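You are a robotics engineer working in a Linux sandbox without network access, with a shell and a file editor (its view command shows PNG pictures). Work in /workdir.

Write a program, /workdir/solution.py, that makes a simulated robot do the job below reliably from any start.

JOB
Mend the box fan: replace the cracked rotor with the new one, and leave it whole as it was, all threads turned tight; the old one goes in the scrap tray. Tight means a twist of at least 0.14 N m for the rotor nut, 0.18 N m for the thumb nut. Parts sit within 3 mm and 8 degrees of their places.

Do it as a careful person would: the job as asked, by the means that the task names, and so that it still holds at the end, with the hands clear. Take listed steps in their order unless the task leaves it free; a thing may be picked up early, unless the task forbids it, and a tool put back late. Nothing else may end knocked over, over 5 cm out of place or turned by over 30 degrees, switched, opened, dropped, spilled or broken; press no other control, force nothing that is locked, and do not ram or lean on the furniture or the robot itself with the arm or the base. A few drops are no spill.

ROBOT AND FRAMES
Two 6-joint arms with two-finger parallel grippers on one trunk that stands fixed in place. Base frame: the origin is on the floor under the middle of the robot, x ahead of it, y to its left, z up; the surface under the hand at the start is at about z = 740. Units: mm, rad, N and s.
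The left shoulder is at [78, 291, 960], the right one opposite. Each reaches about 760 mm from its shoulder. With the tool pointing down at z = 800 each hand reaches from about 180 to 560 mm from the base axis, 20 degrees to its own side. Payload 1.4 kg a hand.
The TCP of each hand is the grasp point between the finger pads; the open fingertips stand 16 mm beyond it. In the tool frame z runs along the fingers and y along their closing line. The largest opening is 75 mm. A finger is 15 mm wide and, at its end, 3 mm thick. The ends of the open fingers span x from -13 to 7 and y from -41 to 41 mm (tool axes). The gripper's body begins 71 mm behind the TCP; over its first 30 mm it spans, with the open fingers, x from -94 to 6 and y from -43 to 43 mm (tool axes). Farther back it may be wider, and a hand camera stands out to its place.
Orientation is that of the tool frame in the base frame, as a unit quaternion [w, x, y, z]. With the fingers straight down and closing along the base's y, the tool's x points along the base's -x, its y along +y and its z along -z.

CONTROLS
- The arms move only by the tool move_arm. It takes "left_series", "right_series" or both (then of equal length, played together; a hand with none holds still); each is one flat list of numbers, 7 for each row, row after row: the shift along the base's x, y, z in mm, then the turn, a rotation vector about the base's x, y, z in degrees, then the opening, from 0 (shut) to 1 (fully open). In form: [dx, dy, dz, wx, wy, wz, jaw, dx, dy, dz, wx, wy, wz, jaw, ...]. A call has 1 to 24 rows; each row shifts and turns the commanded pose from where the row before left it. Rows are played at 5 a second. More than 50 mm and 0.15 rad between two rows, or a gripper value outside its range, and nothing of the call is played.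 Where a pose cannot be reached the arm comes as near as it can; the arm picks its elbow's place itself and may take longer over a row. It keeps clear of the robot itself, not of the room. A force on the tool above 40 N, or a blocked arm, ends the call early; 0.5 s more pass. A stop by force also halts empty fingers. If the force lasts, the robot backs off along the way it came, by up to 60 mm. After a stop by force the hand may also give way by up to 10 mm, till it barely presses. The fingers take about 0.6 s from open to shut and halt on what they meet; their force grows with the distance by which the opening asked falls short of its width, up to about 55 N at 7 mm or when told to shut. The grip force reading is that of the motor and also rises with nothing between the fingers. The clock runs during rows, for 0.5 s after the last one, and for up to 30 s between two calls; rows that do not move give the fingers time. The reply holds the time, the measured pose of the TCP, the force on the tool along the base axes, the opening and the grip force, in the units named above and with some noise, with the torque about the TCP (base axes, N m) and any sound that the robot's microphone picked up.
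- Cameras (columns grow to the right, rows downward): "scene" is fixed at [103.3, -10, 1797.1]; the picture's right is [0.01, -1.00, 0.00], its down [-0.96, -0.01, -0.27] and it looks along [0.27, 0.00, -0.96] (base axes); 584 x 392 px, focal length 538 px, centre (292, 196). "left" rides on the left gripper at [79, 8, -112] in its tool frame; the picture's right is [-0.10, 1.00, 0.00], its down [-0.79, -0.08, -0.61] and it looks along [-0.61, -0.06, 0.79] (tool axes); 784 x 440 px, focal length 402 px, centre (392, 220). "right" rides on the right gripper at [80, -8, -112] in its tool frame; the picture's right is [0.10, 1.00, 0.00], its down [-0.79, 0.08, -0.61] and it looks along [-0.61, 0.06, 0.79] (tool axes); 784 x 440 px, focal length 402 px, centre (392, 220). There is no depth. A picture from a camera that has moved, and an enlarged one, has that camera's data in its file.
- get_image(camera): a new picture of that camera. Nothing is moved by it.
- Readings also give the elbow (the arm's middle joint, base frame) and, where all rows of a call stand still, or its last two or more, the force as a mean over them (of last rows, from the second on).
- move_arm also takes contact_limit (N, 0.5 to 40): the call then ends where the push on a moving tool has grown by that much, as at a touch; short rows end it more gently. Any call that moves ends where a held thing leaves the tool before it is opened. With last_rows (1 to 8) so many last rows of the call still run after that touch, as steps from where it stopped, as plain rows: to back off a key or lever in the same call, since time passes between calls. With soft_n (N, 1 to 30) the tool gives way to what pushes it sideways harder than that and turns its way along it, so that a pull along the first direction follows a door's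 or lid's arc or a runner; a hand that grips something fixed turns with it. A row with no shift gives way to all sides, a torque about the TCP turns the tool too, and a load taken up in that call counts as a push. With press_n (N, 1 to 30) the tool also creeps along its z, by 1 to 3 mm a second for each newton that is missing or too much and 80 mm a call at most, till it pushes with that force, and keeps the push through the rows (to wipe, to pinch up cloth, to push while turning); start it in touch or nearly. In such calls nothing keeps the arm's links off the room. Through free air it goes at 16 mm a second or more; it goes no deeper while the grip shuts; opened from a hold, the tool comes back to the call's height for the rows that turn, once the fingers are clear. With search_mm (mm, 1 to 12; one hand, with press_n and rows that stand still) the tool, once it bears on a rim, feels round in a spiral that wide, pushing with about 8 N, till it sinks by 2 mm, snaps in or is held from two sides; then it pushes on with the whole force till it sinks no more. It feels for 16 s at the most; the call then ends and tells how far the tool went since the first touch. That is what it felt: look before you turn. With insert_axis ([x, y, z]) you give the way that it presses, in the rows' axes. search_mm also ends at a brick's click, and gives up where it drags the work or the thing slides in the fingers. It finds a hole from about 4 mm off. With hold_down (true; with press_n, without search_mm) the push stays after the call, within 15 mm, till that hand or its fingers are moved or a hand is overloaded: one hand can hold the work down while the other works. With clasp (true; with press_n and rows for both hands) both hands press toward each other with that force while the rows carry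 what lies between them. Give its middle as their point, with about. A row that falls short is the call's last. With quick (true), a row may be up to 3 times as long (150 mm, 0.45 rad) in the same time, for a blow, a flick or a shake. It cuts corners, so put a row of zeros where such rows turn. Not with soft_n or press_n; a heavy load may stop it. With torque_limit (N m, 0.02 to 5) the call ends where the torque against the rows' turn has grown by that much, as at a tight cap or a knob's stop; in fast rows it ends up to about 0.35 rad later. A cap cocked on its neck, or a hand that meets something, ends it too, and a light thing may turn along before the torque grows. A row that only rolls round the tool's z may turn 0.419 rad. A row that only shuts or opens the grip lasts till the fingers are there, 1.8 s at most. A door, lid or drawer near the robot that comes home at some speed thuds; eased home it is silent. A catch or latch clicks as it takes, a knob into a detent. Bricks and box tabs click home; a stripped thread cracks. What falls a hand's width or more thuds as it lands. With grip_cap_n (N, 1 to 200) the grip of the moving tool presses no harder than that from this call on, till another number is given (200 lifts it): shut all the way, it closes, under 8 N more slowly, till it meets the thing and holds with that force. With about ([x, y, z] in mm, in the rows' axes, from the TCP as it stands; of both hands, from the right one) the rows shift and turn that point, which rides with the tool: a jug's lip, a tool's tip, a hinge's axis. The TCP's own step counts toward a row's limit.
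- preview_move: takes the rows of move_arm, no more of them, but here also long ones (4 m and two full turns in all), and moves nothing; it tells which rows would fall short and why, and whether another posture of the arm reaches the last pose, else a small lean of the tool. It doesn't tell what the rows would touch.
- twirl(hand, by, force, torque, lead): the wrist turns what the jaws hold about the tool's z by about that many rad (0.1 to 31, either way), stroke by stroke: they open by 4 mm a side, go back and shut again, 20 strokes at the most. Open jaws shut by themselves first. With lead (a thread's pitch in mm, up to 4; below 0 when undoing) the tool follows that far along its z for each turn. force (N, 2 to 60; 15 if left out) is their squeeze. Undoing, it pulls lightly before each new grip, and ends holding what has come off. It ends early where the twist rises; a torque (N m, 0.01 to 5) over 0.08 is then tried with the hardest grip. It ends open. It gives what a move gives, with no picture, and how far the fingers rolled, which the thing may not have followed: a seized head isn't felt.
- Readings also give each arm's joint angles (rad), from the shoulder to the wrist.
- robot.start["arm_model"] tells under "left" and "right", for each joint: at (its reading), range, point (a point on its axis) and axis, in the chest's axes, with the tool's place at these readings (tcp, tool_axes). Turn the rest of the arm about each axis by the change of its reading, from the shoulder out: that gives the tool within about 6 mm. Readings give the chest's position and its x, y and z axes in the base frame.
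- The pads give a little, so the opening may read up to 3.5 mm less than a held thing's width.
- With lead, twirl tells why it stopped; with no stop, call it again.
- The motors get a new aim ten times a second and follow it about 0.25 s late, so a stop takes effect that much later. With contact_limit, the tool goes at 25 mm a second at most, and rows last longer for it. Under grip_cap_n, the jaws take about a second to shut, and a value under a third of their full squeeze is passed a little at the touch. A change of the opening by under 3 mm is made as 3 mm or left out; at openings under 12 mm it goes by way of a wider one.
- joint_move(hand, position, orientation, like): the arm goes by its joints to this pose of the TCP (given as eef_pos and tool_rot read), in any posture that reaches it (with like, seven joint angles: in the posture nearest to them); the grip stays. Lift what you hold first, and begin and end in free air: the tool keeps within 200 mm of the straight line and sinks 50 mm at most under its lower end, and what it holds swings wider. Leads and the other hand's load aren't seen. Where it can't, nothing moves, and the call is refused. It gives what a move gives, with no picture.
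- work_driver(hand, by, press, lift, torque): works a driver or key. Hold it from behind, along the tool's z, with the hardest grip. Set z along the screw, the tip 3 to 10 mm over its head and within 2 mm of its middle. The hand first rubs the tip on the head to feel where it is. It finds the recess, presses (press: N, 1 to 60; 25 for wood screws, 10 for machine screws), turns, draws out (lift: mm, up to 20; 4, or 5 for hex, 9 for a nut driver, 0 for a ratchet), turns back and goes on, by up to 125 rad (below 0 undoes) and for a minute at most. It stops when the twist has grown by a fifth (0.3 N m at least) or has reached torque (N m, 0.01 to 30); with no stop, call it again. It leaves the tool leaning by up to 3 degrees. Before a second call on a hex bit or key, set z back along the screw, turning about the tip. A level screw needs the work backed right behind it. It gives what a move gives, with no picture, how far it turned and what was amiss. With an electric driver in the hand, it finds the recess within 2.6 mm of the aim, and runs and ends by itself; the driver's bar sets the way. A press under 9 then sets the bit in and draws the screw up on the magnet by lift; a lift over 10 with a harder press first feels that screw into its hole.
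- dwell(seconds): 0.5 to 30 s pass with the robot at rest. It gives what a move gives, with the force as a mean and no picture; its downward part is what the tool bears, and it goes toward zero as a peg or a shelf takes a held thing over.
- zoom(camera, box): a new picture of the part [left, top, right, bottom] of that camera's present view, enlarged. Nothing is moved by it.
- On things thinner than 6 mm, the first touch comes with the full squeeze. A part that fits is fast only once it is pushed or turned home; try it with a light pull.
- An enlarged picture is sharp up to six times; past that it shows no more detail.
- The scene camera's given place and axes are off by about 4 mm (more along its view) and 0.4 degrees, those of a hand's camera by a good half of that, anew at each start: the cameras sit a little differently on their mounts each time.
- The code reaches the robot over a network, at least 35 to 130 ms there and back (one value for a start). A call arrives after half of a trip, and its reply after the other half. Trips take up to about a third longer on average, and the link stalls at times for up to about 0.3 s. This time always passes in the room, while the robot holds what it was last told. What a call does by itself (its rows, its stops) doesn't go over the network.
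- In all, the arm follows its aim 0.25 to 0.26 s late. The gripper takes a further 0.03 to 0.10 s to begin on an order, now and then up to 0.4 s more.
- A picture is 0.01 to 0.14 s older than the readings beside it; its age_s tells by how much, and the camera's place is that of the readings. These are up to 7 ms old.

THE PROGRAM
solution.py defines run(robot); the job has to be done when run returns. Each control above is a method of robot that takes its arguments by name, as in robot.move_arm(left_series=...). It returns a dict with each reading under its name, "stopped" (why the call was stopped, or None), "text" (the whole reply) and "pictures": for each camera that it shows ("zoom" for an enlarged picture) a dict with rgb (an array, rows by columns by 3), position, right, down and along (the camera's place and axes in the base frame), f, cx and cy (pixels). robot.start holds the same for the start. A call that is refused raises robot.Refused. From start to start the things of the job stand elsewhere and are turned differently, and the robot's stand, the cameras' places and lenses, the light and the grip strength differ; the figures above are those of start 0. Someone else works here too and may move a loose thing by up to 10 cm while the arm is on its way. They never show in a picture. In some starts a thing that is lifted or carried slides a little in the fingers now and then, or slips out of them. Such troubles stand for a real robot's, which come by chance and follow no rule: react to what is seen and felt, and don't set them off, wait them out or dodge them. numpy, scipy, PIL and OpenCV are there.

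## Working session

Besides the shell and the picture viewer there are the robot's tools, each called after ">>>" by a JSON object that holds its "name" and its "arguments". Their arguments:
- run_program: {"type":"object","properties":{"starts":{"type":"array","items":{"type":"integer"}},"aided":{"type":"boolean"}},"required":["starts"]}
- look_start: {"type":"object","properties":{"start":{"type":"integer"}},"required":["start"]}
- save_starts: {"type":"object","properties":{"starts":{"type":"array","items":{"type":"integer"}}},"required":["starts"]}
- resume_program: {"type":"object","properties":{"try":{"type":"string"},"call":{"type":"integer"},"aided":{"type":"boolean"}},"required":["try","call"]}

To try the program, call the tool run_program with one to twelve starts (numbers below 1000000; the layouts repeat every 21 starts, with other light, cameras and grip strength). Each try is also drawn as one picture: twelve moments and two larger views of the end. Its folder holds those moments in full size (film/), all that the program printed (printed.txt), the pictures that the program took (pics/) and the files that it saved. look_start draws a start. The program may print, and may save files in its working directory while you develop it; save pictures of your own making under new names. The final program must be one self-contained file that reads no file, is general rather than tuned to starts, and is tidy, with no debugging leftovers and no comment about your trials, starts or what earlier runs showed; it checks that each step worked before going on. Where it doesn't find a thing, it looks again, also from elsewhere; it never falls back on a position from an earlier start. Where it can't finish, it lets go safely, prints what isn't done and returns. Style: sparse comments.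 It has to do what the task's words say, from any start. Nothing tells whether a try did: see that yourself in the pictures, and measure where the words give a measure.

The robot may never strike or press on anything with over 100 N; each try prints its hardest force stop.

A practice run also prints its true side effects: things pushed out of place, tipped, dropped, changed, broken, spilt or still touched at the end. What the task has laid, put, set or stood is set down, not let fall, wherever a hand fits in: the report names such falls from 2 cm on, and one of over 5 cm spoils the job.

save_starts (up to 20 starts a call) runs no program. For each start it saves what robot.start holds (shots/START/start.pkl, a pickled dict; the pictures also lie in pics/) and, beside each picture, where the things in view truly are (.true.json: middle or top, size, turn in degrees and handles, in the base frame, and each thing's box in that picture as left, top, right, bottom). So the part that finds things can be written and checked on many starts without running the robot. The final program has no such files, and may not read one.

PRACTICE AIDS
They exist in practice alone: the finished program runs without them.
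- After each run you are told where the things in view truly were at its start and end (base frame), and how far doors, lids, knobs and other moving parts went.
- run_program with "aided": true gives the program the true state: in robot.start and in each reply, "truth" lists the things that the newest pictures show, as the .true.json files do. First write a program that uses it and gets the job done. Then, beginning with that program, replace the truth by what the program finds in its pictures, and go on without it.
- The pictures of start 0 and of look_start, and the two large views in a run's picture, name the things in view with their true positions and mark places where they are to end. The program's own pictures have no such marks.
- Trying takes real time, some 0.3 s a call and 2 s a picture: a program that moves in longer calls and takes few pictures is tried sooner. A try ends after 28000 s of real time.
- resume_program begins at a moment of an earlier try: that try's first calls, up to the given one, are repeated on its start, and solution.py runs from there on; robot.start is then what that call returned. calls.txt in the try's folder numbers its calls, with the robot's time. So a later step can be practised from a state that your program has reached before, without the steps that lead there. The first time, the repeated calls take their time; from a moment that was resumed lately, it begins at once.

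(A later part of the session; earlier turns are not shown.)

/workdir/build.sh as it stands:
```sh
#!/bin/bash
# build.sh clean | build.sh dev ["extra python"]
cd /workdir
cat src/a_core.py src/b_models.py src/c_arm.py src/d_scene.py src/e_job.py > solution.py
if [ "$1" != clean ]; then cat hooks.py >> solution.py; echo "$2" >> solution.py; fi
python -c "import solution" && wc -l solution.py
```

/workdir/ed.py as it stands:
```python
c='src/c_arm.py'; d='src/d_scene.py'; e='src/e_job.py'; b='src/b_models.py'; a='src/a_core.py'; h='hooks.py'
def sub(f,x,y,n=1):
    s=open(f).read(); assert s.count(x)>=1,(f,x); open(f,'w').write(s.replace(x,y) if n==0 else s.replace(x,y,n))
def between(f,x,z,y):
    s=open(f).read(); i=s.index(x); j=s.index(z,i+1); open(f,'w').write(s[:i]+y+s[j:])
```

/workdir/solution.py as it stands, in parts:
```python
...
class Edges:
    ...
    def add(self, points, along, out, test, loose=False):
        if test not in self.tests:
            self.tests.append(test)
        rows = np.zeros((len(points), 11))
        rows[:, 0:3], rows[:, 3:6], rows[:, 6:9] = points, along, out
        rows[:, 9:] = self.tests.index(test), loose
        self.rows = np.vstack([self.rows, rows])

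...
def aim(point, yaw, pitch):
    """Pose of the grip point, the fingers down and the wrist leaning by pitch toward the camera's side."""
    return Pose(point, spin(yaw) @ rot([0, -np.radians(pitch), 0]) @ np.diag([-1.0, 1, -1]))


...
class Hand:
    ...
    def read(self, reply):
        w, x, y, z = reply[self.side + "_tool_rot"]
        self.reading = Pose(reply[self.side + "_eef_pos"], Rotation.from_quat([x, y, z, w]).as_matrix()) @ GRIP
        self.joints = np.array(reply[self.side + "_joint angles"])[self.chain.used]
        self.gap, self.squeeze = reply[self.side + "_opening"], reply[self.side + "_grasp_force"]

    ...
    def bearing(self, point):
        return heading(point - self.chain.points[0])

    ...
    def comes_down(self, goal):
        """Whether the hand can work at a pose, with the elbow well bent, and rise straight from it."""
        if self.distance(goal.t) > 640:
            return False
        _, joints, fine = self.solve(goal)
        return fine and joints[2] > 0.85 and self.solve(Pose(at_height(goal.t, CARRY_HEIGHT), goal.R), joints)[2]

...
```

```bash
cd /workdir && sed -n 1200,1480p solution.py
```

```text
        fit = best(Fit(view, part.edges, standing(seat, pose.yaw), cov, seat) for pose in part.rests(seat)[:8])
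        if fit.share > part.enough and fit.good > 20 and np.linalg.norm(fit.pose.t - seat) < 3:
            part.pose, part.mounted, part.lost = standing(seat, fit.pose.yaw), True, False
        return part.mounted

    def search(self, part):
        last, part.lost, leads = part.pose and part.pose(UP * part.height / 2), True, []
        distance = functools.partial(apart, last)
        if part.toppled and self.examine(part, last):
            return
        if last is not None and apart(last, self.seat(part)) < 30 and self.reseated(part):
            return
        for view in self.glances(last):
            if not part.travel and self.locate(view, part):
                return
            for place in sorted(self.places(view, part) if part.travel else [], key=distance):
                if all(apart(place, each) > 15 for each in leads):
                    leads.append(place)
                    if distance(place) < NEARBY and self.examine(part, place):
                        return
        if not any(self.examine(part, place) for place in sorted(leads, key=distance) if distance(place) >= NEARBY):
            raise Trouble(f"the {part.name} is nowhere to be seen")

    def survey(self):
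        found = {part: [] for part in (self.new_rotor, self.tray) if not part.mounted and part not in self.held()}
        for hand in self.lookouts():
            view = self.look(hand)
            self.bare |= view.chart(TABLE_TOP, TABLE)[0] > 0.5
            for part, fits in found.items():
                if fit := self.locate(view, part):
                    fits.append(fit)
                    part.pose = best(fits).pose

    def inspect(self, view, hand):
        """Measure how the held part sits between the fingers; returns whether it could be made out."""
        part, grip = hand.part, hand.pose
        expected, axes = grip @ hand.hold, spin(tool_yaw(grip))
        cov = spread([1.5, 0.4, 1.5], [0.5, 2, 3 if part.period else 0.1], axes)
        fit = Fit(view, part.edges, expected, cov, grip.t)
        if fit.share < part.enough + 0.2:
            turned = [expected @ standing([0, 0, 0], share * part.period)
                      for share in (np.arange(-0.5, 0.5, 1 / 16) if part.period and fit.share < part.enough else [])]
            slid = [expected.nudged(np.concatenate([axes @ [x, 0, z], np.radians(tilt) * axes[:, 1]]), grip.t)
                    for x, z, tilt in itertools.product((-4, 0, 4), (-9, -4, 0), (-10, 0, 10))]
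            rough = best(Fit(view, part.edges, pose, 4 * cov, grip.t, reaches=(8, 4, 2)) for pose in turned + slid)
            refit = Fit(view, part.edges, rough.pose, cov, grip.t)
            fit = refit if refit.good > 1.15 * fit.good else fit
        if fit.share > part.enough:
            hand.hold = grip.inverse() @ fit.pose
        part.pose = grip @ hand.hold
        return fit.share > part.enough

    # ------------------------------------------------------------ room

    def room(self, but):
        """For each place of the grid, the distance to whatever isn't bare table."""
        local = np.abs(self.fan.inverse()(GRID))
        bare = cv2.morphologyEx(self.bare.astype(np.uint8), cv2.MORPH_CLOSE, np.ones((3, 3))) > 0
        bare &= (local[..., 0] > PLATE[0]) | (local[..., 1] > PLATE[1])
        for part in self.lying():
            if part is self.tray:
                bare &= np.abs(part.pose.inverse()(GRID)[..., :2]).max(-1) > part.half
            elif part is not but:
                bare &= apart(GRID, part.pose.t) > part.radius
        return CELL * cv2.distanceTransform(np.pad(bare, 1).astype(np.uint8), cv2.DIST_L2, 5)[1:-1, 1:-1]

    def clearance(self, grip, part):
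        """How far a hand that opens just wide enough for the part stays from the other things."""
        points = grip(hand_shape(part.width + 10))
        local = np.abs(self.fan.inverse()(points))
        gaps = [(local - corner).max(1) for corner in ((PLATE[0], PLATE[1], 26), (CASE_HALF + 2, CASE_HALF + 2, 89))]
        for each in self.lying():
            local = each.pose.inverse()(points)
            if each is self.tray:
                from_wall = np.abs(np.abs(local[:, :2]).max(1) - each.half + 2) - 3
                gaps.append(np.maximum(from_wall, local[:, 2] - each.height))
            elif each is not part:
                gaps.append(np.maximum(apart(local, 0) - each.radius, local[:, 2] - each.height))
        return np.min(gaps)

    def taken(self, view, spot, part, hand):
        """Whether something unforeseen shows where a part is to be set down; it is noted as not bare."""
        known = [each.pose(solid * 1.1) for each in self.lying() for solid in each.solids]
        known += [self.fan(FAN_SOLID), *hand.load(), part.pose(lathe((part.radius, 0), (part.radius, 4)))]
        match, seen = view.without(known).chart(BLUE, TABLE)
        strange = cv2.morphologyEx((seen & (match < 0.3)).astype(np.uint8), cv2.MORPH_OPEN, np.ones((5, 5))) > 0
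        strange &= apart(GRID, spot) < part.radius + 15
        self.bare &= ~strange
        return strange.any()


# ---------------------------------------------------------------- turning nuts

PITCHES = (15, 20, 25, 30)
TABLE_PITCHES = (*PITCHES, 4, 38)
LEANS = (38, 32, 26)


def facing(hand, point, pitch, fan):
    """The yaw within reach at which a hand over a point of the fan sees most of it."""
    bearing = hand.bearing(point)
    best = heading(fan.t - point) if apart(fan.t, point) > 20 else bearing
    yaws = sorted(bearing + np.arange(-75, 76, 15), key=lambda yaw: abs(wrap(yaw - best)))
    return next((yaw for yaw in yaws if hand.comes_down(aim(point, yaw, pitch))), bearing)


class Turner:
    """A hand that turns one nut stroke by stroke; sense 1 undoes it, -1 does it up."""

    def __init__(self, scene, nut, sense):
        self.scene, self.nut = scene, nut
        point = scene.seat(nut) + UP * nut.grip
        options = [(hand, pitch, hand.sweep(point, pitch)) for hand in scene.hands for pitch in PITCHES]
        self.hand, self.pitch, ends = max(
            options, key=lambda o: o[2][1] - o[2][0] - 4 * o[1] - 0.1 * o[0].distance(point))
        self.start, self.end = ends[::sense]
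        self.span = abs(self.end - self.start) / 360
        if self.span < 0.1:
            raise Trouble(f"the {nut.name} is out of reach")
        self.open, self.bias = nut.width + 11, 0.0

    def at(self, yaw, lift=0.0):
        return aim(self.scene.seat(self.nut) + UP * (self.nut.grip + lift), yaw, self.pitch)

    def arc(self, start, end, step, feed=0.0):
        shares = np.linspace(0, 1, int(abs(end - start) / step) + 2)[1:]
        return [self.at(start + s * (end - start), s * feed) for s in shares]

    def arrive(self):
        hand, scene = self.hand, self.scene
        scene.alone(hand)
        high = CARRY_HEIGHT - self.at(0).t[2]
        first = facing(hand, self.at(0).t, self.pitch, scene.fan)
        hand.travel(self.at(first, high), self.open)
        scene.sight(hand)
        hand.go(self.at(first, 20), quick=True)
        for yaw in (self.end, self.start):
            hand.go(self.at(yaw, 20), quick=True)
            scene.look(hand)
        hand.settle(self.at(self.start, 20), 1.0)
        hand.straddle(self.at(self.start), self.nut)
        hand.settle(self.at(self.start), 1.0)
        seen = scene.gauge(scene.look(hand), self.nut)
        if seen is not None and abs(seen - self.nut.rise) < 1.5:
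            self.bias = seen - self.nut.rise

    def gauge(self):
        """Correct the counted height of the nut by the one that is seen."""
        seen = self.scene.gauge(self.scene.look(self.hand), self.nut)
        if seen is not None and abs(seen - self.bias - self.nut.rise) > 1.0:
            self.shift(seen - self.bias - self.nut.rise)
        return seen

    def shift(self, change):
        self.nut.rise = float(np.clip(self.nut.rise + change, 0, self.nut.travel))
        self.nut.pose = standing(self.scene.seat(self.nut))

    def stroke(self, step=22, turns=None, squeeze=None, **options):
        """Shut, turn, open and go back. Returns whether the twist stopped the turn."""
        hand, nut = self.hand, self.nut
        end = self.end if turns is None else self.start + (self.end - self.start) * min(1, turns / self.span)
        feed = np.clip(nut.rise + (end - self.start) / 360, 0, nut.travel) - nut.rise
        turn = self.arc(self.start, end, step, feed)
        steps = [nut.width - (squeeze or nut.squeeze), *turn, turn[-1]]
        if not options:
            self.shift(feed)
            hand.play([*steps, self.open, *self.arc(end, self.start, 22)], quick=True)
            stopped = False
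        else:
            stopped = hand.play(steps, quick=True, **options)
            end = self.start + wrap(tool_yaw(hand.pose) - (self.start + end) / 2) + (end - self.start) / 2
            self.shift((end - self.start) / 360)
            hand.play([hand.pose, self.open, *self.arc(end, self.start, 22)], quick=True)
        hand.catch_up(0.3)
        return stopped


# ---------------------------------------------------------------- the job

class Job:
    def __init__(self, robot):
        self.hands = [Hand(robot, "left"), Hand(robot, "right")]
        self.scene = Scene(robot, self.hands)

    def steps(self):
        scene = self.scene
        steps = [("look over the table", self.prepare, None)]
        for part in (*scene.thumb_nuts, scene.guard, scene.rotor_nut):
            steps.append((f"take off the {part.name}", self.take_off, part))
        steps.append(("lay the cracked rotor in the scrap tray", self.scrap, scene.old_rotor))
        for part in (scene.new_rotor, scene.rotor_nut, scene.guard, *(scene.thumb_nuts[k] for k in (0, 2, 1, 3))):
            steps.append((f"fit the {part.name}", self.put_on, part))
        return steps

    def prepare(self, _):
        for hand in self.hands:
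            if not (hand.calibrate() or any(map(Hand.calibrate, self.scene.lookouts([hand])))):
                raise Trouble(f"the {hand.side} camera can't make out its fingers")
        self.scene.find_fan()
        for hand in self.hands:
            self.scene.look(hand)
        self.scene.survey()

    def holder(self, part):
        return next((hand for hand in self.hands if hand.part is part), None)

    # ------------------------------------------------------------ planning

    def stances(self, point, pitches=PITCHES):
        """Hands and pitches that reach a point, the easiest first."""
        options = [(hand, pitch) for hand in self.hands for pitch in pitches
                   if any(hand.comes_down(aim(point, hand.bearing(point) + off, pitch)) for off in (0, 60, -60, 90, -90))]
        return sorted(options, key=lambda o: o[0].distance(point) + 8 * abs(o[1] - PITCHES[0]))

    def yaw_for(self, hand, pitch, point, part, yaws=None, least=9.0, suits=None):
        """A yaw at which a hand can come down on a point, well clear of other things if it can be; or None."""
        if yaws is None:
            yaws = hand.bearing(point) + np.array(sorted(range(-105, 106, 15), key=abs))
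        room = {yaw: 12 if part.mounted else min(12, self.scene.clearance(aim(point, yaw, pitch), part))
                for yaw in yaws if abs(wrap(yaw - hand.bearing(point))) <= 115}
        ranked = sorted(room, key=room.get, reverse=True)
        fine = (yaw for yaw in ranked if room[yaw] > least and hand.comes_down(aim(point, yaw, pitch)))
        return next((yaw for yaw in fine if not suits or suits(point, yaw)), None)

    def grip_yaw(self, hand, pitch, part, least):
        fan, yaws = self.scene.fan, None
        if part is self.scene.guard:
            usual = part.pose.yaw + hand.bearing(fan.t) - fan.yaw - wrap(hand.bearing(fan.t) - fan.yaw - 45, 90)
            yaws = [usual + quarter + off for off in (0, 20, -20) for quarter in (0, 90, -90, 180)]
        elif part.mounted:
            return facing(hand, part.handle, pitch, fan)
        elif part.toppled and part.pose.tilt < 150:
            head = heading(part.pose.R[:, 2])
            yaws = [head + quarter + off for off in (0, 15, -15, 30, -30) for quarter in (90, -90, 180, 0)]
        return self.yaw_for(hand, pitch, part.handle, part, yaws, least)

    def righting_grip(self, nut):
        """Hand, pitch, yaw and final pitch that bring a toppled nut nearer to upright; or None."""
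        tilt, hands = nut.pose.tilt, sorted(self.hands, key=lambda hand: hand.distance(nut.handle))
        head = heading(nut.pose.R[:, 2]) + (np.array([0, 10, -10]) if tilt < 150 else np.arange(0, 360, 30))
        for lean, hand, side in itertools.product(LEANS, hands, (-1, 1)):
            yaw = self.yaw_for(hand, side * lean, nut.handle, nut, head + 90 + 90 * side, 2)
            last = -side * min(LEANS[0], tilt - lean)
            if yaw is not None and self.free_spot(nut, [(hand, last)]):
                return hand, side * lean, yaw, last
        return None

    def awkwardness(self, part, hands):
        """For each place of the grid, how ill it suits to park a part there."""
        spare, ahead = self.scene.room(part) - part.radius, GRID[..., 0]
        cost = 3 * np.maximum(ahead - self.scene.fan.t[0] - 40, 0) + 4 * np.maximum(330 - ahead, 0)
        for hand in hands:
            cost += 2 * np.maximum(np.abs(hand.distance(GRID) - 350) - 80, 0)
        return np.where((spare > part.margin) & (ahead >= 290), cost - 3 * np.minimum(spare, 45), np.inf)

    def free_spot(self, part, stances, suits=None):
        """A bare place for a part that all the stances can reach, with the yaw for the first; or None."""
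        guard = self.scene.guard
        cost = self.awkwardness(part, [hand for hand, _ in stances]) + apart(GRID, self.scene.seat(part))
        if guard.mounted and part is not guard:
            sites = np.min([self.awkwardness(guard, [hand]) for hand in self.hands], 0)
            kept_for_guard = cheapest(sites - apart(GRID, guard.pose.t))
            cost[apart(GRID, kept_for_guard) < guard.radius + guard.margin + part.radius + CELL] += 500
        loose = copy.copy(part)
        loose.mounted = False
        for _ in range(20):
            if np.isfinite(cost.min()):
                spot = cheapest(cost) + UP * TABLE
                yaws = [self.yaw_for(*stance, spot + UP * part.grip, loose, suits=suits) for stance in stances]
                if None not in yaws:
                    return spot, yaws[0]
                cost[apart(GRID, spot) < 30] = np.inf
        return None

    # ------------------------------------------------------------ picking and placing

    def pick(self, part, hand, pitch, yaw):
        scene = self.scene

        def over(height):
            return aim(part.handle + UP * height, yaw, pitch)
```

```bash
cd /workdir && sed -n 1480,1762p solution.py
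```

```text
            return aim(part.handle + UP * height, yaw, pitch)

        def refresh(rigour=0.6):
            if part.mounted:
                scene.sight(hand)
                return
            before, leeway = part.handle, min(25, 0.6 * part.radius)
            part.lost = not scene.follow(scene.look(hand), part, rigour) or apart(before, part.handle) > leeway
            if part.lost:
                raise Trouble(f"the {part.name} is not where it was")

        scene.alone(hand)
        gap = part.width + (11 if part.mounted else np.clip(2 * scene.clearance(over(0), part) + 4, 10, 24))
        if apart(hand.pose.t, part.pose.t) > 4 or hand.pose.t[2] > over(10).t[2]:
            hand.travel(over(max(50, CARRY_HEIGHT - over(0).t[2]) if part.mounted else 50), gap)
            refresh(1)
            hand.go(over(22))
            refresh()
            hand.settle(over(22), 1.0)
            hand.straddle(over(0), part)
        else:
            hand.go(over(0), quick=True)
        refresh()
        hand.settle(over(0))
        hand.play([(part.height if part.toppled else part.width) - part.squeeze] * 2)
        if not hand.grips(part):
            part.mounted, part.lost = False, True
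            raise Trouble(f"the fingers missed the {part.name}")
        grip = hand.pose
        across = grip.R[:, 1]
        hand.part, hand.pitch = part, pitch
        hand.hold = grip.inverse() @ (part.pose + across * (across @ (grip.t - part.handle)))
        if part.mounted:
            self.draw_off(hand)
        else:
            hand.go(grip + UP * 25)
            self.check_hold(hand, scene.look(hand))

    def draw_off(self, hand):
        """Lift a part off the fan, after a short pull has shown that the case doesn't come along."""
        part, grip = hand.part, hand.pose
        fast = hand.feel(grip + UP * 6, 3, 1.5 * TOUCH)
        view = self.scene.look(hand)
        fast = fast or (part.travel and (not view.shows_fan or hand.pose.t[2] < grip.t[2] + 2))
        if fast or hand.feel(grip + UP * (part.stem + 6), 5, 1.5 * TOUCH):
            hand.go(grip)
            hand.let_go()
            part.rise = max(0, part.rise - 0.5)
            raise Trouble(f"the {part.name} is still fast")
        part.mounted = False
        self.check_hold(hand, self.scene.sight(hand))

    def check_hold(self, hand, view):
        if not hand.grips(hand.part):
            raise Trouble(f"the {hand.part.name} slipped out of the fingers")
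        self.scene.inspect(view, hand)

    def carrying(self, hand, point, yaw):
        """The pose of the grip that holds its part on a point, upright or as nearly as the hand can lean."""
        if hand.part.toppled:
            grip = aim(point, yaw, hand.pitch)
            return grip + UP * (point[2] - hand.part.lowest(grip @ hand.hold))
        grip = hand.hold.inverse()
        return standing(point, yaw - tool_yaw(grip)) @ grip

    def set_down(self, hand, spot, yaw):
        part = hand.part
        hand.go(self.carrying(hand, spot + UP * 12, yaw))
        self.check_hold(hand, self.scene.look(hand))
        hand.catch_up(1)
        touched = hand.feel(self.carrying(hand, spot - UP * 10, yaw), 3)
        pose = hand.pose @ hand.hold
        if touched and part.lowest(pose) > spot[2] + 9:
            self.scene.bare &= apart(GRID, spot) > 10
            raise Trouble(f"something is in the way of the {part.name}")
        part.pose = standing(at_height(pose.t, part.lowest(pose)), pose.yaw)
        hand.let_go()

    def park(self, hand, others=()):
        scene, part = self.scene, hand.part

        def rightable(point, yaw):
            nut = copy.copy(part)
            nut.pose = self.carrying(hand, at_height(point, TABLE), yaw) @ hand.hold
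            return nut.pose.tilt < 45 or self.righting_grip(nut)

        place = self.free_spot(part, [(hand, hand.pitch), *others], rightable if part.toppled else None)
        if not place:
            scene.survey()
            part.margin *= 0.6
            raise Trouble(f"there is no room for the {part.name}")
        spot, yaw = place
        hand.travel(self.carrying(hand, at_height(spot, TABLE + 55), yaw))
        view = scene.look(hand)
        self.check_hold(hand, view)
        if scene.taken(view, spot, part, hand):
            raise Trouble(f"the place for the {part.name} is taken")
        self.set_down(hand, spot, yaw)

    def insert(self, hand):
        scene, part = self.scene, hand.part
        part.rise = part.travel
        seat = scene.seat(part)
        yaw = facing(hand, seat + UP * part.grip, hand.pitch, scene.fan)

        def over(height, offset=0.0):
            askew = wrap(yaw - tool_yaw(hand.hold.inverse()) - scene.fan.yaw, 90) if part is scene.guard else 0
            return self.carrying(hand, seat + UP * height + spin(yaw)[:, 0] * offset, yaw - askew)

        hand.travel(Pose(at_height(over(0).t, CARRY_HEIGHT), over(0).R))
        self.check_hold(hand, scene.sight(hand))
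        for offset in (0, 0, 1.5, -1.5, 3, -3):
            hand.go(over(part.stem + 4, offset))
            for _ in range(4):
                self.check_hold(hand, scene.sight(hand))
                if hand.settle(over(part.stem + 4, offset), 0.5):
                    break
            hand.feel(over(-2, offset), 4)
            self.check_hold(hand, scene.sight(hand))
            if part.pose.t[2] < seat[2] + 2.5:
                part.mounted, part.pose = True, standing(seat, part.pose.yaw)
                hand.let_go()
                return
        self.park(hand)
        raise Trouble(f"the {part.name} does not go on")

    # ------------------------------------------------------------ steps

    def loosen(self, nut):
        turner = Turner(self.scene, nut, 1)
        turner.arrive()
        for count in range(int(3 * nut.travel / turner.span)):
            if nut.rise < nut.travel:
                turner.stroke(squeeze=None if nut.rise else 7)
                if count % 3 == 2:
                    turner.gauge()
            else:
                for _ in range(round(0.6 / turner.span)):
                    turner.stroke()
                turner.gauge()
                if nut.rise == nut.travel:
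                    return turner.hand, turner.pitch
        raise Trouble(f"the {nut.name} does not come loose")

    def tighten(self, nut):
        turner = Turner(self.scene, nut, -1)
        turner.arrive()
        limit, squeeze = nut.twist + 0.14, None
        for count in range(int(3 * nut.travel / turner.span)):
            if nut.rise > turner.span + 0.6:
                turner.stroke()
                if count % 3 == 1:
                    turner.gauge()
            elif turner.stroke(10, None, squeeze, torque_limit=limit):
                turner.gauge()
                if nut.rise < 1 and turner.stroke(4, 0.1, squeeze, torque_limit=limit):
                    return
            elif turner.gauge() is not None and nut.rise == 0 and count > nut.travel / turner.span + 1:
                squeeze = 8
        raise Trouble(f"the {nut.name} does not get tight")

    def take_out(self, part, wanted):
        """Have a hand hold a part of the fan, in a stance that suits what comes next."""
        if part.lost or part.toppled:
            self.scene.search(part)
        if part.toppled and (grip := self.righting_grip(part)):
            hand, pitch, yaw, last = grip
            self.pick(part, hand, pitch, yaw)
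            hand.pitch = last
            return
        stances = self.stances(part.handle, PITCHES if part.mounted else TABLE_PITCHES)
        if part.mounted and part.rise < part.travel:
            stances.insert(0, self.loosen(part))
        for least in (1, -2, -6):
            options = [(hand, pitch, self.grip_yaw(hand, pitch, part, least)) for hand, pitch in stances]
            if options := [option for option in options if option[2] is not None]:
                self.pick(part, *next((option for option in options if wanted(*option[:2])), options[0]))
                return
        for hand in self.hands:
            hand.barred.clear()
        raise Trouble(f"the {part.name} is out of reach")

    def take_off(self, part):
        if not self.holder(part):
            self.take_out(part, lambda hand, pitch: self.free_spot(part, [(hand, pitch)]))
        self.park(self.holder(part))

    def bring(self, part, point):
        """Have the part in a hand that reaches a point, passing it over the table if need be."""
        stances = self.stances(point + UP * part.grip)
        for _ in range(6):
            if not self.holder(part):
                self.take_out(part, lambda *stance: stance in stances)
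            hand = self.holder(part)
            if (hand, hand.pitch) in stances and not part.toppled:
                return hand
            self.park(hand, [] if part.toppled else stances[:1])
        raise Trouble(f"the {part.name} can't be brought to its place")

    def watch_tray(self, hand):
        """Look at the tray from where a held rotor leaves its near rim in view."""
        tray = self.scene.tray
        before, yaw = tray.pose.t, hand.bearing(tray.pose.t)
        for back in (70, 0):
            if hand.peer(at_height(before, TABLE + 135) - back * spin(yaw)[:, 0], yaw, 0):
                break
        view = self.scene.look(hand)
        if hand.part:
            self.check_hold(hand, view)
        tray.lost = not self.scene.locate(view.without(hand.load()), tray)
        if tray.lost or apart(before, tray.pose.t) > 25:
            raise Trouble("the scrap tray is not where it was")
        return view

    def scrap(self, rotor):
        scene, tray = self.scene, self.scene.tray
        if tray.lost:
            scene.search(tray)
        hand = self.bring(rotor, tray.pose.t)
        self.watch_tray(hand)
        spot = tray.pose(UP * tray.floor)
        yaw = self.yaw_for(hand, hand.pitch, spot + UP * rotor.grip, rotor, least=1)
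        if yaw is None:
            raise Trouble("the scrap tray is out of reach")
        hand.travel(self.carrying(hand, spot + UP * 60, yaw))
        view = scene.look(hand)
        self.check_hold(hand, view)
        fit = scene.match(view.without(hand.load()), tray, [tray.pose], 24)
        if not fit or apart(fit.pose.t, spot) > 12:
            raise Trouble("the scrap tray has shifted")
        self.set_down(hand, spot, yaw)
        rotor.lost = not scene.locate(self.watch_tray(hand), rotor)
        if rotor.lost or np.abs(tray.pose.inverse()(rotor.pose.t)).max() > tray.half - rotor.radius:
            raise Trouble("the cracked rotor does not lie in the tray")

    def put_on(self, part):
        if not part.mounted:
            self.insert(self.bring(part, self.scene.fan(part.seat)))
        if part.travel:
            self.tighten(part)

    def recover(self):
        """After trouble: note what has left the fingers, shun a grip that failed, and get into free air."""
        for hand in self.hands:
            hand.play([hand.asked_gap])
            part = hand.part
            if part and part.mounted:
                hand.part = None
            elif part and not hand.grips(part):
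                hand.part, part.pose, part.lost = None, hand.pose @ hand.hold, True
            elif not part and hand.pose.t[2] < TABLE + 40:
                hand.barred.append(hand.pose)
            if not hand.part and hand.asked_gap < FULL_GAP:
                hand.play([hand.pose, min(FULL_GAP, hand.gap + 10)])
            hand.rise()

    def attempt(self, action, part):
        """Repeat a step until it has worked; no error may keep the robot from letting go safely."""
        for count in range(10):
            try:
                if count:
                    self.recover()
                action(part)
                return True
            except Exception as trouble:
                print("Trouble:", trouble)
        return False

    def withdraw(self, _):
        self.recover()
        for hand in self.hands:
            if hand.part:
                self.park(hand)
            hand.rest()


def run(robot):
    job = Job(robot)
    steps = job.steps()
    while steps and job.attempt(*steps[0][1:]):
        steps.pop(0)
    job.attempt(job.withdraw, None)
    print("Not done: " + "; ".join(step[0] for step in steps) if steps else "The fan is mended.")
```

```bash
cd /workdir && python3 - <<'E'
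from ed import *
sub(e,'''        options = [(hand, pitch) for hand in self.hands for pitch in pitches
                   if any(hand.comes_down(aim(point, hand.bearing(point) + off, pitch)) for off in (0, 60, -60, 90, -90))]
''','''        offs = (0, 60, -60, 90, -90)
        options = [(hand, pitch) for hand in self.hands for pitch in pitches
                   if any(hand.comes_down(aim(point, hand.bearing(point) + off, pitch)) for off in offs)]
''')
E
./build.sh clean; awk 'length>120' solution.py; python3 - <<'E'
import ast,re
src=open('/workdir/solution.py').read()
t=ast.parse(src)
names=set()
for n in ast.walk(t):
    if isinstance(n,(ast.FunctionDef,ast.ClassDef)): names.add(n.name)
    if isinstance(n,ast.Name) and isinstance(n.ctx,ast.Store): names.add(n.id)
    if isinstance(n,ast.Attribute) and isinstance(n.ctx,ast.Store): names.add(n.attr)
    if isinstance(n,ast.arg): names.add(n.arg)
for n in sorted(names):
    if len(re.findall(r'\b'+n+r'\b',src))<2: print('once:',n)
E
cp solution.py old/solution_046.py
```

```text
1763 solution.py
once: __add__
once: __call__
once: __matmul__
```

>>> {"name": "run_program", "arguments": {"starts": [500,501,502,503,504,505,506,507,508,509,510,511]}}

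```text
start 500: the program ran to its end; ended at 1535 s after 978 calls; force stops 0; side effects: none; picture: runs/046_start500/film.png
truly, at the start (base frame, mm): new rotor middle [503.0, 279.0, 751.0], turned 80.0 degrees; wire guard middle [408.0, 110.0, 807.0], turned -90.0 degrees; rotor nut middle [408.0, 110.0, 792.0], turned -90.0 degrees; thumb nut middle [351.0, 167.0, 813.0], turned -90.0 degrees; thumb nut middle [465.0, 167.0, 813.0], turned -90.0 degrees; thumb nut middle [351.0, 53.0, 813.0], turned -90.0 degrees; thumb nut middle [465.0, 53.0, 813.0], turned -90.0 degrees; cracked rotor middle [408.0, 110.0, 773.0], turned -90.0 degrees; scrap tray top [468.0, -190.0, 744.0], turned -90.0 degrees; box fan case middle [408.0, 110.0, 781.0], turned -90.0 degrees; scrap tray middle [468.0, -190.0, 757.0], turned -90.0 degrees
truly, at the end (base frame, mm): new rotor middle [407.0, 110.0, 773.0], turned 52.0 degrees; wire guard middle [408.0, 110.0, 807.0], turned -90.0 degrees; rotor nut middle [408.0, 110.0, 792.0], turned -83.0 degrees; thumb nut middle [351.0, 167.0, 813.0], turned -112.0 degrees; thumb nut middle [465.0, 166.0, 813.0], turned -109.0 degrees; thumb nut middle [350.0, 53.0, 813.0], turned -154.0 degrees; thumb nut middle [464.0, 52.0, 813.0], turned -110.0 degrees; cracked rotor middle [469.0, -193.0, 755.0], turned -121.0 degrees; scrap tray top [468.0, -190.0, 744.0], turned -90.0 degrees; box fan case middle [408.0, 110.0, 781.0], turned -90.0 degrees; scrap tray middle [468.0, -190.0, 757.0], turned -90.0 degrees
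Trouble: the fourth thumb nut is still fast
Trouble: there is no room for the guard
Trouble: the first thumb nut is not where it was
The fan is mended.

start 501: the program ran to its end; ended at 1511 s after 960 calls; force stops 0; side effects: none; picture: runs/046_start501/film.png
truly, at the start (base frame, mm): new rotor middle [381.0, 89.0, 751.0], turned -142.0 degrees; wire guard middle [458.0, -90.0, 807.0], turned -90.0 degrees; rotor nut middle [458.0, -90.0, 792.0], turned -90.0 degrees; thumb nut middle [401.0, -33.0, 813.0], turned -90.0 degrees; thumb nut middle [515.0, -33.0, 813.0], turned -90.0 degrees; thumb nut middle [401.0, -147.0, 813.0], turned -90.0 degrees; thumb nut middle [515.0, -147.0, 813.0], turned -90.0 degrees; cracked rotor middle [458.0, -90.0, 773.0], turned -90.0 degrees; scrap tray top [518.0, -390.0, 744.0], turned -90.0 degrees; box fan case middle [458.0, -90.0, 781.0], turned -90.0 degrees; scrap tray middle [518.0, -390.0, 757.0], turned -90.0 degrees
truly, at the end (base frame, mm): new rotor middle [457.0, -91.0, 773.0], turned -151.0 degrees; wire guard middle [458.0, -90.0, 807.0], turned -90.0 degrees; rotor nut middle [457.0, -91.0, 792.0], turned -78.0 degrees; thumb nut middle [400.0, -34.0, 813.0], turned -107.0 degrees; thumb nut middle [514.0, -33.0, 813.0], turned 135.0 degrees; thumb nut middle [401.0, -148.0, 813.0], turned -106.0 degrees; thumb nut middle [515.0, -147.0, 813.0], turned -100.0 degrees; cracked rotor middle [518.0, -395.0, 755.0], turned -127.0 degrees; scrap tray top [518.0, -390.0, 744.0], turned -90.0 degrees; scrap tray middle [518.0, -390.0, 757.0], turned -90.0 degrees; box fan case middle [457.0, -91.0, 781.0], turned -90.0 degrees
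The fan is mended.

start 502: the program ran to its end; ended at 1417 s after 890 calls; force stops 0; side effects: none; picture: runs/046_start502/film.png
truly, at the start (base frame, mm): new rotor middle [363.0, 255.0, 751.0], turned -137.0 degrees; wire guard middle [358.0, 60.0, 807.0], turned -90.0 degrees; rotor nut middle [358.0, 60.0, 792.0], turned -90.0 degrees; thumb nut middle [301.0, 117.0, 813.0], turned -90.0 degrees; thumb nut middle [415.0, 117.0, 813.0], turned -90.0 degrees; thumb nut middle [301.0, 3.0, 813.0], turned -90.0 degrees; thumb nut middle [415.0, 3.0, 813.0], turned -90.0 degrees; cracked rotor middle [358.0, 60.0, 773.0], turned -90.0 degrees; scrap tray top [418.0, -240.0, 744.0], turned -90.0 degrees; box fan case middle [358.0, 60.0, 781.0], turned -90.0 degrees; scrap tray middle [418.0, -240.0, 757.0], turned -90.0 degrees; box fan leaflet middle [656.0, -43.0, 873.0], turned -94.0 degrees
truly, at the end (base frame, mm): new rotor middle [358.0, 60.0, 773.0], turned -169.0 degrees; wire guard middle [357.0, 61.0, 807.0], turned -90.0 degrees; rotor nut middle [358.0, 60.0, 792.0], turned -80.0 degrees; thumb nut middle [301.0, 117.0, 813.0], turned -99.0 degrees; thumb nut middle [415.0, 116.0, 813.0], turned -111.0 degrees; thumb nut middle [300.0, 3.0, 813.0], turned -87.0 degrees; thumb nut middle [414.0, 2.0, 813.0], turned -107.0 degrees; cracked rotor middle [419.0, -241.0, 755.0], turned -128.0 degrees; scrap tray top [418.0, -240.0, 744.0], turned -90.0 degrees; scrap tray middle [418.0, -240.0, 757.0], turned -90.0 degrees; box fan case middle [358.0, 60.0, 781.0], turned -90.0 degrees
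The fan is mended.

start 503: the program ran to its end; ended at 1523 s after 924 calls; force stops 0; side effects: none; picture: runs/046_start503/film.png
truly, at the start (base frame, mm): new rotor middle [487.0, 184.0, 751.0], turned -91.0 degrees; wire guard middle [458.0, 10.0, 807.0], turned -90.0 degrees; rotor nut middle [458.0, 10.0, 792.0], turned -90.0 degrees; thumb nut middle [401.0, 67.0, 813.0], turned -90.0 degrees; thumb nut middle [515.0, 67.0, 813.0], turned -90.0 degrees; thumb nut middle [401.0, -47.0, 813.0], turned -90.0 degrees; thumb nut middle [515.0, -47.0, 813.0], turned -90.0 degrees; cracked rotor middle [458.0, 10.0, 773.0], turned -90.0 degrees; scrap tray top [518.0, -290.0, 744.0], turned -90.0 degrees; box fan case middle [458.0, 10.0, 781.0], turned -90.0 degrees; scrap tray middle [518.0, -290.0, 757.0], turned -90.0 degrees
truly, at the end (base frame, mm): new rotor middle [458.0, 10.0, 773.0], turned -97.0 degrees; wire guard middle [458.0, 10.0, 807.0], turned -90.0 degrees; rotor nut middle [458.0, 10.0, 792.0], turned 120.0 degrees; thumb nut middle [401.0, 67.0, 813.0], turned -109.0 degrees; thumb nut middle [515.0, 67.0, 813.0], turned 104.0 degrees; thumb nut middle [401.0, -47.0, 813.0], turned -107.0 degrees; thumb nut middle [515.0, -47.0, 813.0], turned 125.0 degrees; cracked rotor middle [520.0, -290.0, 755.0], turned -124.0 degrees; scrap tray top [518.0, -290.0, 744.0], turned -90.0 degrees; scrap tray middle [518.0, -290.0, 757.0], turned -90.0 degrees; box fan case middle [458.0, 10.0, 781.0], turned -90.0 degrees
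The fan is mended.

start 504: the program ran to its end; ended at 1400 s after 847 calls; force stops 0; side effects: none; picture: runs/046_start504/film.png
truly, at the start (base frame, mm): new rotor middle [364.0, 324.0, 751.0], turned -42.0 degrees; wire guard middle [358.0, 10.0, 807.0], turned -90.0 degrees; rotor nut middle [358.0, 10.0, 792.0], turned -90.0 degrees; thumb nut middle [301.0, 67.0, 813.0], turned -90.0 degrees; thumb nut middle [415.0, 67.0, 813.0], turned -90.0 degrees; thumb nut middle [301.0, -47.0, 813.0], turned -90.0 degrees; thumb nut middle [415.0, -47.0, 813.0], turned -90.0 degrees; cracked rotor middle [358.0, 10.0, 773.0], turned -90.0 degrees; scrap tray top [418.0, -290.0, 744.0], turned -90.0 degrees; box fan case middle [358.0, 10.0, 781.0], turned -90.0 degrees; scrap tray middle [418.0, -290.0, 757.0], turned -90.0 degrees; box fan leaflet middle [663.0, 91.0, 873.0], turned -76.0 degrees
truly, at the end (base frame, mm): new rotor middle [358.0, 9.0, 773.0], turned -91.0 degrees; wire guard middle [358.0, 10.0, 807.0], turned -90.0 degrees; rotor nut middle [358.0, 10.0, 792.0], turned -78.0 degrees; thumb nut middle [300.0, 66.0, 813.0], turned -111.0 degrees; thumb nut middle [414.0, 67.0, 813.0], turned -106.0 degrees; thumb nut middle [415.0, -47.0, 813.0], turned -108.0 degrees; cracked rotor middle [420.0, -292.0, 755.0], turned -133.0 degrees; scrap tray top [418.0, -290.0, 744.0], turned -90.0 degrees; scrap tray middle [418.0, -290.0, 757.0], turned -90.0 degrees; box fan case middle [358.0, 10.0, 781.0], turned -90.0 degrees
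The fan is mended.

start 505: the program ran to its end; ended at 1491 s after 877 calls; force stops 0; side effects: none; picture: runs/046_start505/film.png
truly, at the start (base frame, mm): new rotor middle [418.0, 445.0, 751.0], turned -68.0 degrees; wire guard middle [458.0, 110.0, 807.0], turned -90.0 degrees; thumb nut middle [401.0, 167.0, 813.0], turned -90.0 degrees; thumb nut middle [515.0, 167.0, 813.0], turned -90.0 degrees; thumb nut middle [401.0, 53.0, 813.0], turned -90.0 degrees; thumb nut middle [515.0, 53.0, 813.0], turned -90.0 degrees; cracked rotor middle [458.0, 110.0, 773.0], turned -90.0 degrees; scrap tray top [518.0, -190.0, 744.0], turned -90.0 degrees; box fan case middle [458.0, 110.0, 781.0], turned -90.0 degrees; scrap tray middle [518.0, -190.0, 757.0], turned -90.0 degrees
truly, at the end (base frame, mm): new rotor middle [457.0, 110.0, 773.0], turned -115.0 degrees; wire guard middle [458.0, 110.0, 807.0], turned -90.0 degrees; rotor nut middle [458.0, 109.0, 792.0], turned -76.0 degrees; thumb nut middle [400.0, 166.0, 813.0], turned -110.0 degrees; thumb nut middle [514.0, 167.0, 813.0], turned -111.0 degrees; thumb nut middle [401.0, 52.0, 813.0], turned -146.0 degrees; thumb nut middle [515.0, 53.0, 813.0], turned 38.0 degrees; cracked rotor middle [520.0, -191.0, 755.0], turned -121.0 degrees; scrap tray top [518.0, -190.0, 744.0], turned -90.0 degrees; scrap tray middle [518.0, -190.0, 757.0], turned -90.0 degrees; box fan case middle [458.0, 109.0, 781.0], turned -90.0 degrees
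The fan is mended.

start 506: the program ran to its end; ended at 1575 s after 1014 calls; force stops 0; side effects: none; picture: runs/046_start506/film.png
truly, at the start (base frame, mm): new rotor middle [368.0, 110.0, 751.0], turned -25.0 degrees; wire guard middle [458.0, -90.0, 807.0], turned -90.0 degrees; rotor nut middle [458.0, -90.0, 792.0], turned -90.0 degrees; thumb nut middle [401.0, -33.0, 813.0], turned -90.0 degrees; thumb nut middle [515.0, -33.0, 813.0], turned -90.0 degrees; thumb nut middle [401.0, -147.0, 813.0], turned -90.0 degrees; thumb nut middle [515.0, -147.0, 813.0], turned -90.0 degrees; cracked rotor middle [458.0, -90.0, 773.0], turned -90.0 degrees; scrap tray top [518.0, -390.0, 744.0], turned -90.0 degrees; box fan case middle [458.0, -90.0, 781.0], turned -90.0 degrees; scrap tray middle [518.0, -390.0, 757.0], turned -90.0 degrees
truly, at the end (base frame, mm): new rotor middle [457.0, -91.0, 773.0], turned -39.0 degrees; wire guard middle [458.0, -92.0, 807.0], turned -90.0 degrees; rotor nut middle [457.0, -91.0, 792.0], turned -79.0 degrees; thumb nut middle [400.0, -34.0, 813.0], turned 28.0 degrees; thumb nut middle [514.0, -34.0, 813.0], turned -144.0 degrees; thumb nut middle [400.0, -148.0, 813.0], turned -106.0 degrees; thumb nut middle [514.0, -148.0, 813.0], turned -160.0 degrees; cracked rotor middle [522.0, -391.0, 755.0], turned -129.0 degrees; scrap tray top [518.0, -390.0, 744.0], turned -90.0 degrees; scrap tray middle [518.0, -390.0, 757.0], turned -90.0 degrees; box fan case middle [457.0, -91.0, 781.0], turned -90.0 degrees
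The fan is mended.

start 507: the program ran to its end; ended at 1411 s after 883 calls; force stops 0; side effects: none; picture: runs/046_start507/film.png
truly, at the start (base frame, mm): new rotor middle [481.0, 230.0, 751.0], turned -29.0 degrees; wire guard middle [408.0, 10.0, 807.0], turned -90.0 degrees; rotor nut middle [408.0, 10.0, 792.0], turned -90.0 degrees; thumb nut middle [351.0, 67.0, 813.0], turned -90.0 degrees; thumb nut middle [465.0, 67.0, 813.0], turned -90.0 degrees; thumb nut middle [351.0, -47.0, 813.0], turned -90.0 degrees; thumb nut middle [465.0, -47.0, 813.0], turned -90.0 degrees; cracked rotor middle [408.0, 10.0, 773.0], turned -90.0 degrees; scrap tray top [468.0, -290.0, 744.0], turned -90.0 degrees; box fan case middle [408.0, 10.0, 781.0], turned -90.0 degrees; scrap tray middle [468.0, -290.0, 757.0], turned -90.0 degrees; box fan leaflet middle [710.0, -99.0, 873.0], turned -82.0 degrees
truly, at the end (base frame, mm): new rotor middle [408.0, 10.0, 773.0], turned -59.0 degrees; wire guard middle [408.0, 10.0, 807.0], turned -90.0 degrees; rotor nut middle [407.0, 10.0, 792.0], turned -80.0 degrees; thumb nut middle [350.0, 67.0, 813.0], turned -114.0 degrees; thumb nut middle [464.0, 67.0, 813.0], turned -112.0 degrees; thumb nut middle [350.0, -47.0, 813.0], turned -110.0 degrees; thumb nut middle [464.0, -47.0, 813.0], turned -111.0 degrees; cracked rotor middle [470.0, -291.0, 755.0], turned -129.0 degrees; scrap tray top [468.0, -290.0, 744.0], turned -90.0 degrees; scrap tray middle [468.0, -290.0, 757.0], turned -90.0 degrees; box fan case middle [407.0, 10.0, 781.0], turned -90.0 degrees
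The fan is mended.

start 508: the program ran to its end; ended at 1661 s after 1023 calls; force stops 0; side effects: none; picture: runs/046_start508/film.png
truly, at the start (base frame, mm): new rotor middle [509.0, 155.0, 751.0], turned 42.0 degrees; wire guard middle [458.0, -40.0, 807.0], turned -90.0 degrees; rotor nut middle [458.0, -40.0, 792.0], turned -90.0 degrees; thumb nut middle [401.0, 17.0, 813.0], turned -90.0 degrees; thumb nut middle [515.0, 17.0, 813.0], turned -90.0 degrees; thumb nut middle [401.0, -97.0, 813.0], turned -90.0 degrees; thumb nut middle [515.0, -97.0, 813.0], turned -90.0 degrees; cracked rotor middle [458.0, -40.0, 773.0], turned -90.0 degrees; scrap tray top [518.0, -340.0, 744.0], turned -90.0 degrees; box fan case middle [458.0, -40.0, 781.0], turned -90.0 degrees; scrap tray middle [518.0, -340.0, 757.0], turned -90.0 degrees
truly, at the end (base frame, mm): new rotor middle [457.0, -40.0, 773.0], turned 22.0 degrees; wire guard middle [456.0, -41.0, 807.0], turned -90.0 degrees; rotor nut middle [457.0, -41.0, 792.0], turned -77.0 degrees; thumb nut middle [401.0, 16.0, 813.0], turned -109.0 degrees; thumb nut middle [515.0, 16.0, 813.0], turned 141.0 degrees; thumb nut middle [400.0, -98.0, 813.0], turned -110.0 degrees; thumb nut middle [514.0, -98.0, 813.0], turned 151.0 degrees; cracked rotor middle [518.0, -341.0, 755.0], turned -130.0 degrees; scrap tray top [518.0, -340.0, 744.0], turned -90.0 degrees; scrap tray middle [518.0, -340.0, 757.0], turned -90.0 degrees; box fan case middle [457.0, -41.0, 781.0], turned -90.0 degrees
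The fan is mended.

start 509: the program ran to its end; ended at 1552 s after 927 calls; force stops 0; side effects: none; picture: runs/046_start509/film.png
truly, at the start (base frame, mm): new rotor middle [416.0, 127.0, 751.0], turned 66.0 degrees; wire guard middle [408.0, -40.0, 807.0], turned -90.0 degrees; rotor nut middle [408.0, -40.0, 792.0], turned -90.0 degrees; thumb nut middle [351.0, 17.0, 813.0], turned -90.0 degrees; thumb nut middle [465.0, 17.0, 813.0], turned -90.0 degrees; thumb nut middle [351.0, -97.0, 813.0], turned -90.0 degrees; thumb nut middle [465.0, -97.0, 813.0], turned -90.0 degrees; cracked rotor middle [408.0, -40.0, 773.0], turned -90.0 degrees; scrap tray top [468.0, -340.0, 744.0], turned -90.0 degrees; box fan case middle [408.0, -40.0, 781.0], turned -90.0 degrees; scrap tray middle [468.0, -340.0, 757.0], turned -90.0 degrees
truly, at the end (base frame, mm): new rotor middle [408.0, -41.0, 773.0], turned 50.0 degrees; wire guard middle [408.0, -41.0, 807.0], turned -89.0 degrees; rotor nut middle [408.0, -41.0, 792.0], turned -80.0 degrees; thumb nut middle [350.0, 16.0, 813.0], turned -113.0 degrees; thumb nut middle [464.0, 17.0, 813.0], turned 39.0 degrees; thumb nut middle [351.0, -98.0, 813.0], turned -104.0 degrees; thumb nut middle [465.0, -97.0, 813.0], turned -103.0 degrees; cracked rotor middle [470.0, -340.0, 755.0], turned -129.0 degrees; scrap tray top [468.0, -340.0, 744.0], turned -90.0 degrees; scrap tray middle [468.0, -340.0, 757.0], turned -90.0 degrees; box fan case middle [408.0, -41.0, 781.0], turned -90.0 degrees
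Trouble: the second thumb nut is not where it was
The fan is mended.

start 510: the program ran to its end; ended at 1415 s after 852 calls; force stops 0; side effects: none; picture: runs/046_start510/film.png
truly, at the start (base frame, mm): new rotor middle [302.0, 187.0, 751.0], turned 84.0 degrees; wire guard middle [358.0, -40.0, 807.0], turned -90.0 degrees; rotor nut middle [358.0, -40.0, 792.0], turned -90.0 degrees; thumb nut middle [301.0, 17.0, 813.0], turned -90.0 degrees; thumb nut middle [415.0, 17.0, 813.0], turned -90.0 degrees; thumb nut middle [301.0, -97.0, 813.0], turned -90.0 degrees; thumb nut middle [415.0, -97.0, 813.0], turned -90.0 degrees; cracked rotor middle [358.0, -40.0, 773.0], turned -90.0 degrees; scrap tray top [418.0, -340.0, 744.0], turned -90.0 degrees; box fan case middle [358.0, -40.0, 781.0], turned -90.0 degrees; scrap tray middle [418.0, -340.0, 757.0], turned -90.0 degrees; box fan leaflet middle [623.0, 3.0, 873.0], turned -92.0 degrees
truly, at the end (base frame, mm): new rotor middle [357.0, -41.0, 773.0], turned 59.0 degrees; wire guard middle [358.0, -41.0, 807.0], turned -90.0 degrees; rotor nut middle [358.0, -41.0, 792.0], turned -78.0 degrees; thumb nut middle [300.0, 16.0, 813.0], turned -105.0 degrees; thumb nut middle [414.0, 17.0, 813.0], turned -102.0 degrees; thumb nut middle [301.0, -98.0, 813.0], turned -150.0 degrees; thumb nut middle [415.0, -97.0, 813.0], turned -110.0 degrees; cracked rotor middle [418.0, -341.0, 755.0], turned -137.0 degrees; scrap tray top [418.0, -340.0, 744.0], turned -90.0 degrees; scrap tray middle [418.0, -340.0, 757.0], turned -90.0 degrees; box fan case middle [358.0, -41.0, 781.0], turned -90.0 degrees
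The fan is mended.

start 511: the program ran to its end; ended at 1533 s after 968 calls; force stops 0; side effects: none; picture: runs/046_start511/film.png
truly, at the start (base frame, mm): new rotor middle [327.0, 175.0, 751.0], turned 84.0 degrees; wire guard middle [458.0, 10.0, 807.0], turned -90.0 degrees; thumb nut middle [401.0, 67.0, 813.0], turned -90.0 degrees; thumb nut middle [515.0, 67.0, 813.0], turned -90.0 degrees; thumb nut middle [401.0, -47.0, 813.0], turned -90.0 degrees; thumb nut middle [515.0, -47.0, 813.0], turned -90.0 degrees; cracked rotor middle [458.0, 10.0, 773.0], turned -90.0 degrees; scrap tray top [518.0, -290.0, 744.0], turned -90.0 degrees; box fan case middle [458.0, 10.0, 781.0], turned -90.0 degrees; scrap tray middle [518.0, -290.0, 757.0], turned -90.0 degrees; box fan leaflet middle [717.0, 123.0, 873.0], turned -103.0 degrees
truly, at the end (base frame, mm): new rotor middle [457.0, 9.0, 773.0], turned 145.0 degrees; wire guard middle [457.0, 9.0, 807.0], turned -90.0 degrees; rotor nut middle [458.0, 9.0, 792.0], turned 76.0 degrees; thumb nut middle [400.0, 66.0, 813.0], turned -116.0 degrees; thumb nut middle [514.0, 67.0, 813.0], turned 157.0 degrees; thumb nut middle [401.0, -48.0, 813.0], turned -108.0 degrees; thumb nut middle [515.0, -47.0, 813.0], turned 143.0 degrees; cracked rotor middle [520.0, -291.0, 755.0], turned -157.0 degrees; scrap tray top [518.0, -290.0, 744.0], turned -90.0 degrees; scrap tray middle [518.0, -290.0, 757.0], turned -90.0 degrees; box fan case middle [458.0, 9.0, 781.0], turned -90.0 degrees
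The fan is mended.
```

```bash
cd /workdir; cat tight.py; ls runs/046_start504; ls runs/046_start504/film; tail -5 runs/046_start504/calls.txt
```

```text
import re,glob,sys
import numpy as np
for f in sorted(glob.glob('runs/%s*/trace.txt'%sys.argv[1])):
    out=[];cur=None
    for l in open(f):
        if '>> tighten' in l: cur=[];out.append(cur)
        elif '==== step' in l: cur=None
        elif cur is not None:
            m=re.search(r'gauge .* true \(array\(\[(.*?)\]\), (.*?), ',l)
            if m: cur.append(float(m.group(2)))
    print(f[5:18],[ (int((c[-1]-c[0]+180)%360-180) if c else None) for c in out])
calls.txt
film
film.png
pics
printed.txt
solution.py
00_0s.png
01_51s.png
02_90s.png
03_148s.png
04_213s.png
05_333s.png
06_463s.png
07_674s.png
08_789s.png
09_976s.png
10_1145s.png
11_1400s.png
843 1394.4 s move_arm
844 1395.6 s move_arm
845 1396.4 s move_arm
846 1397.2 s move_arm
847 1399.6 s move_arm
```

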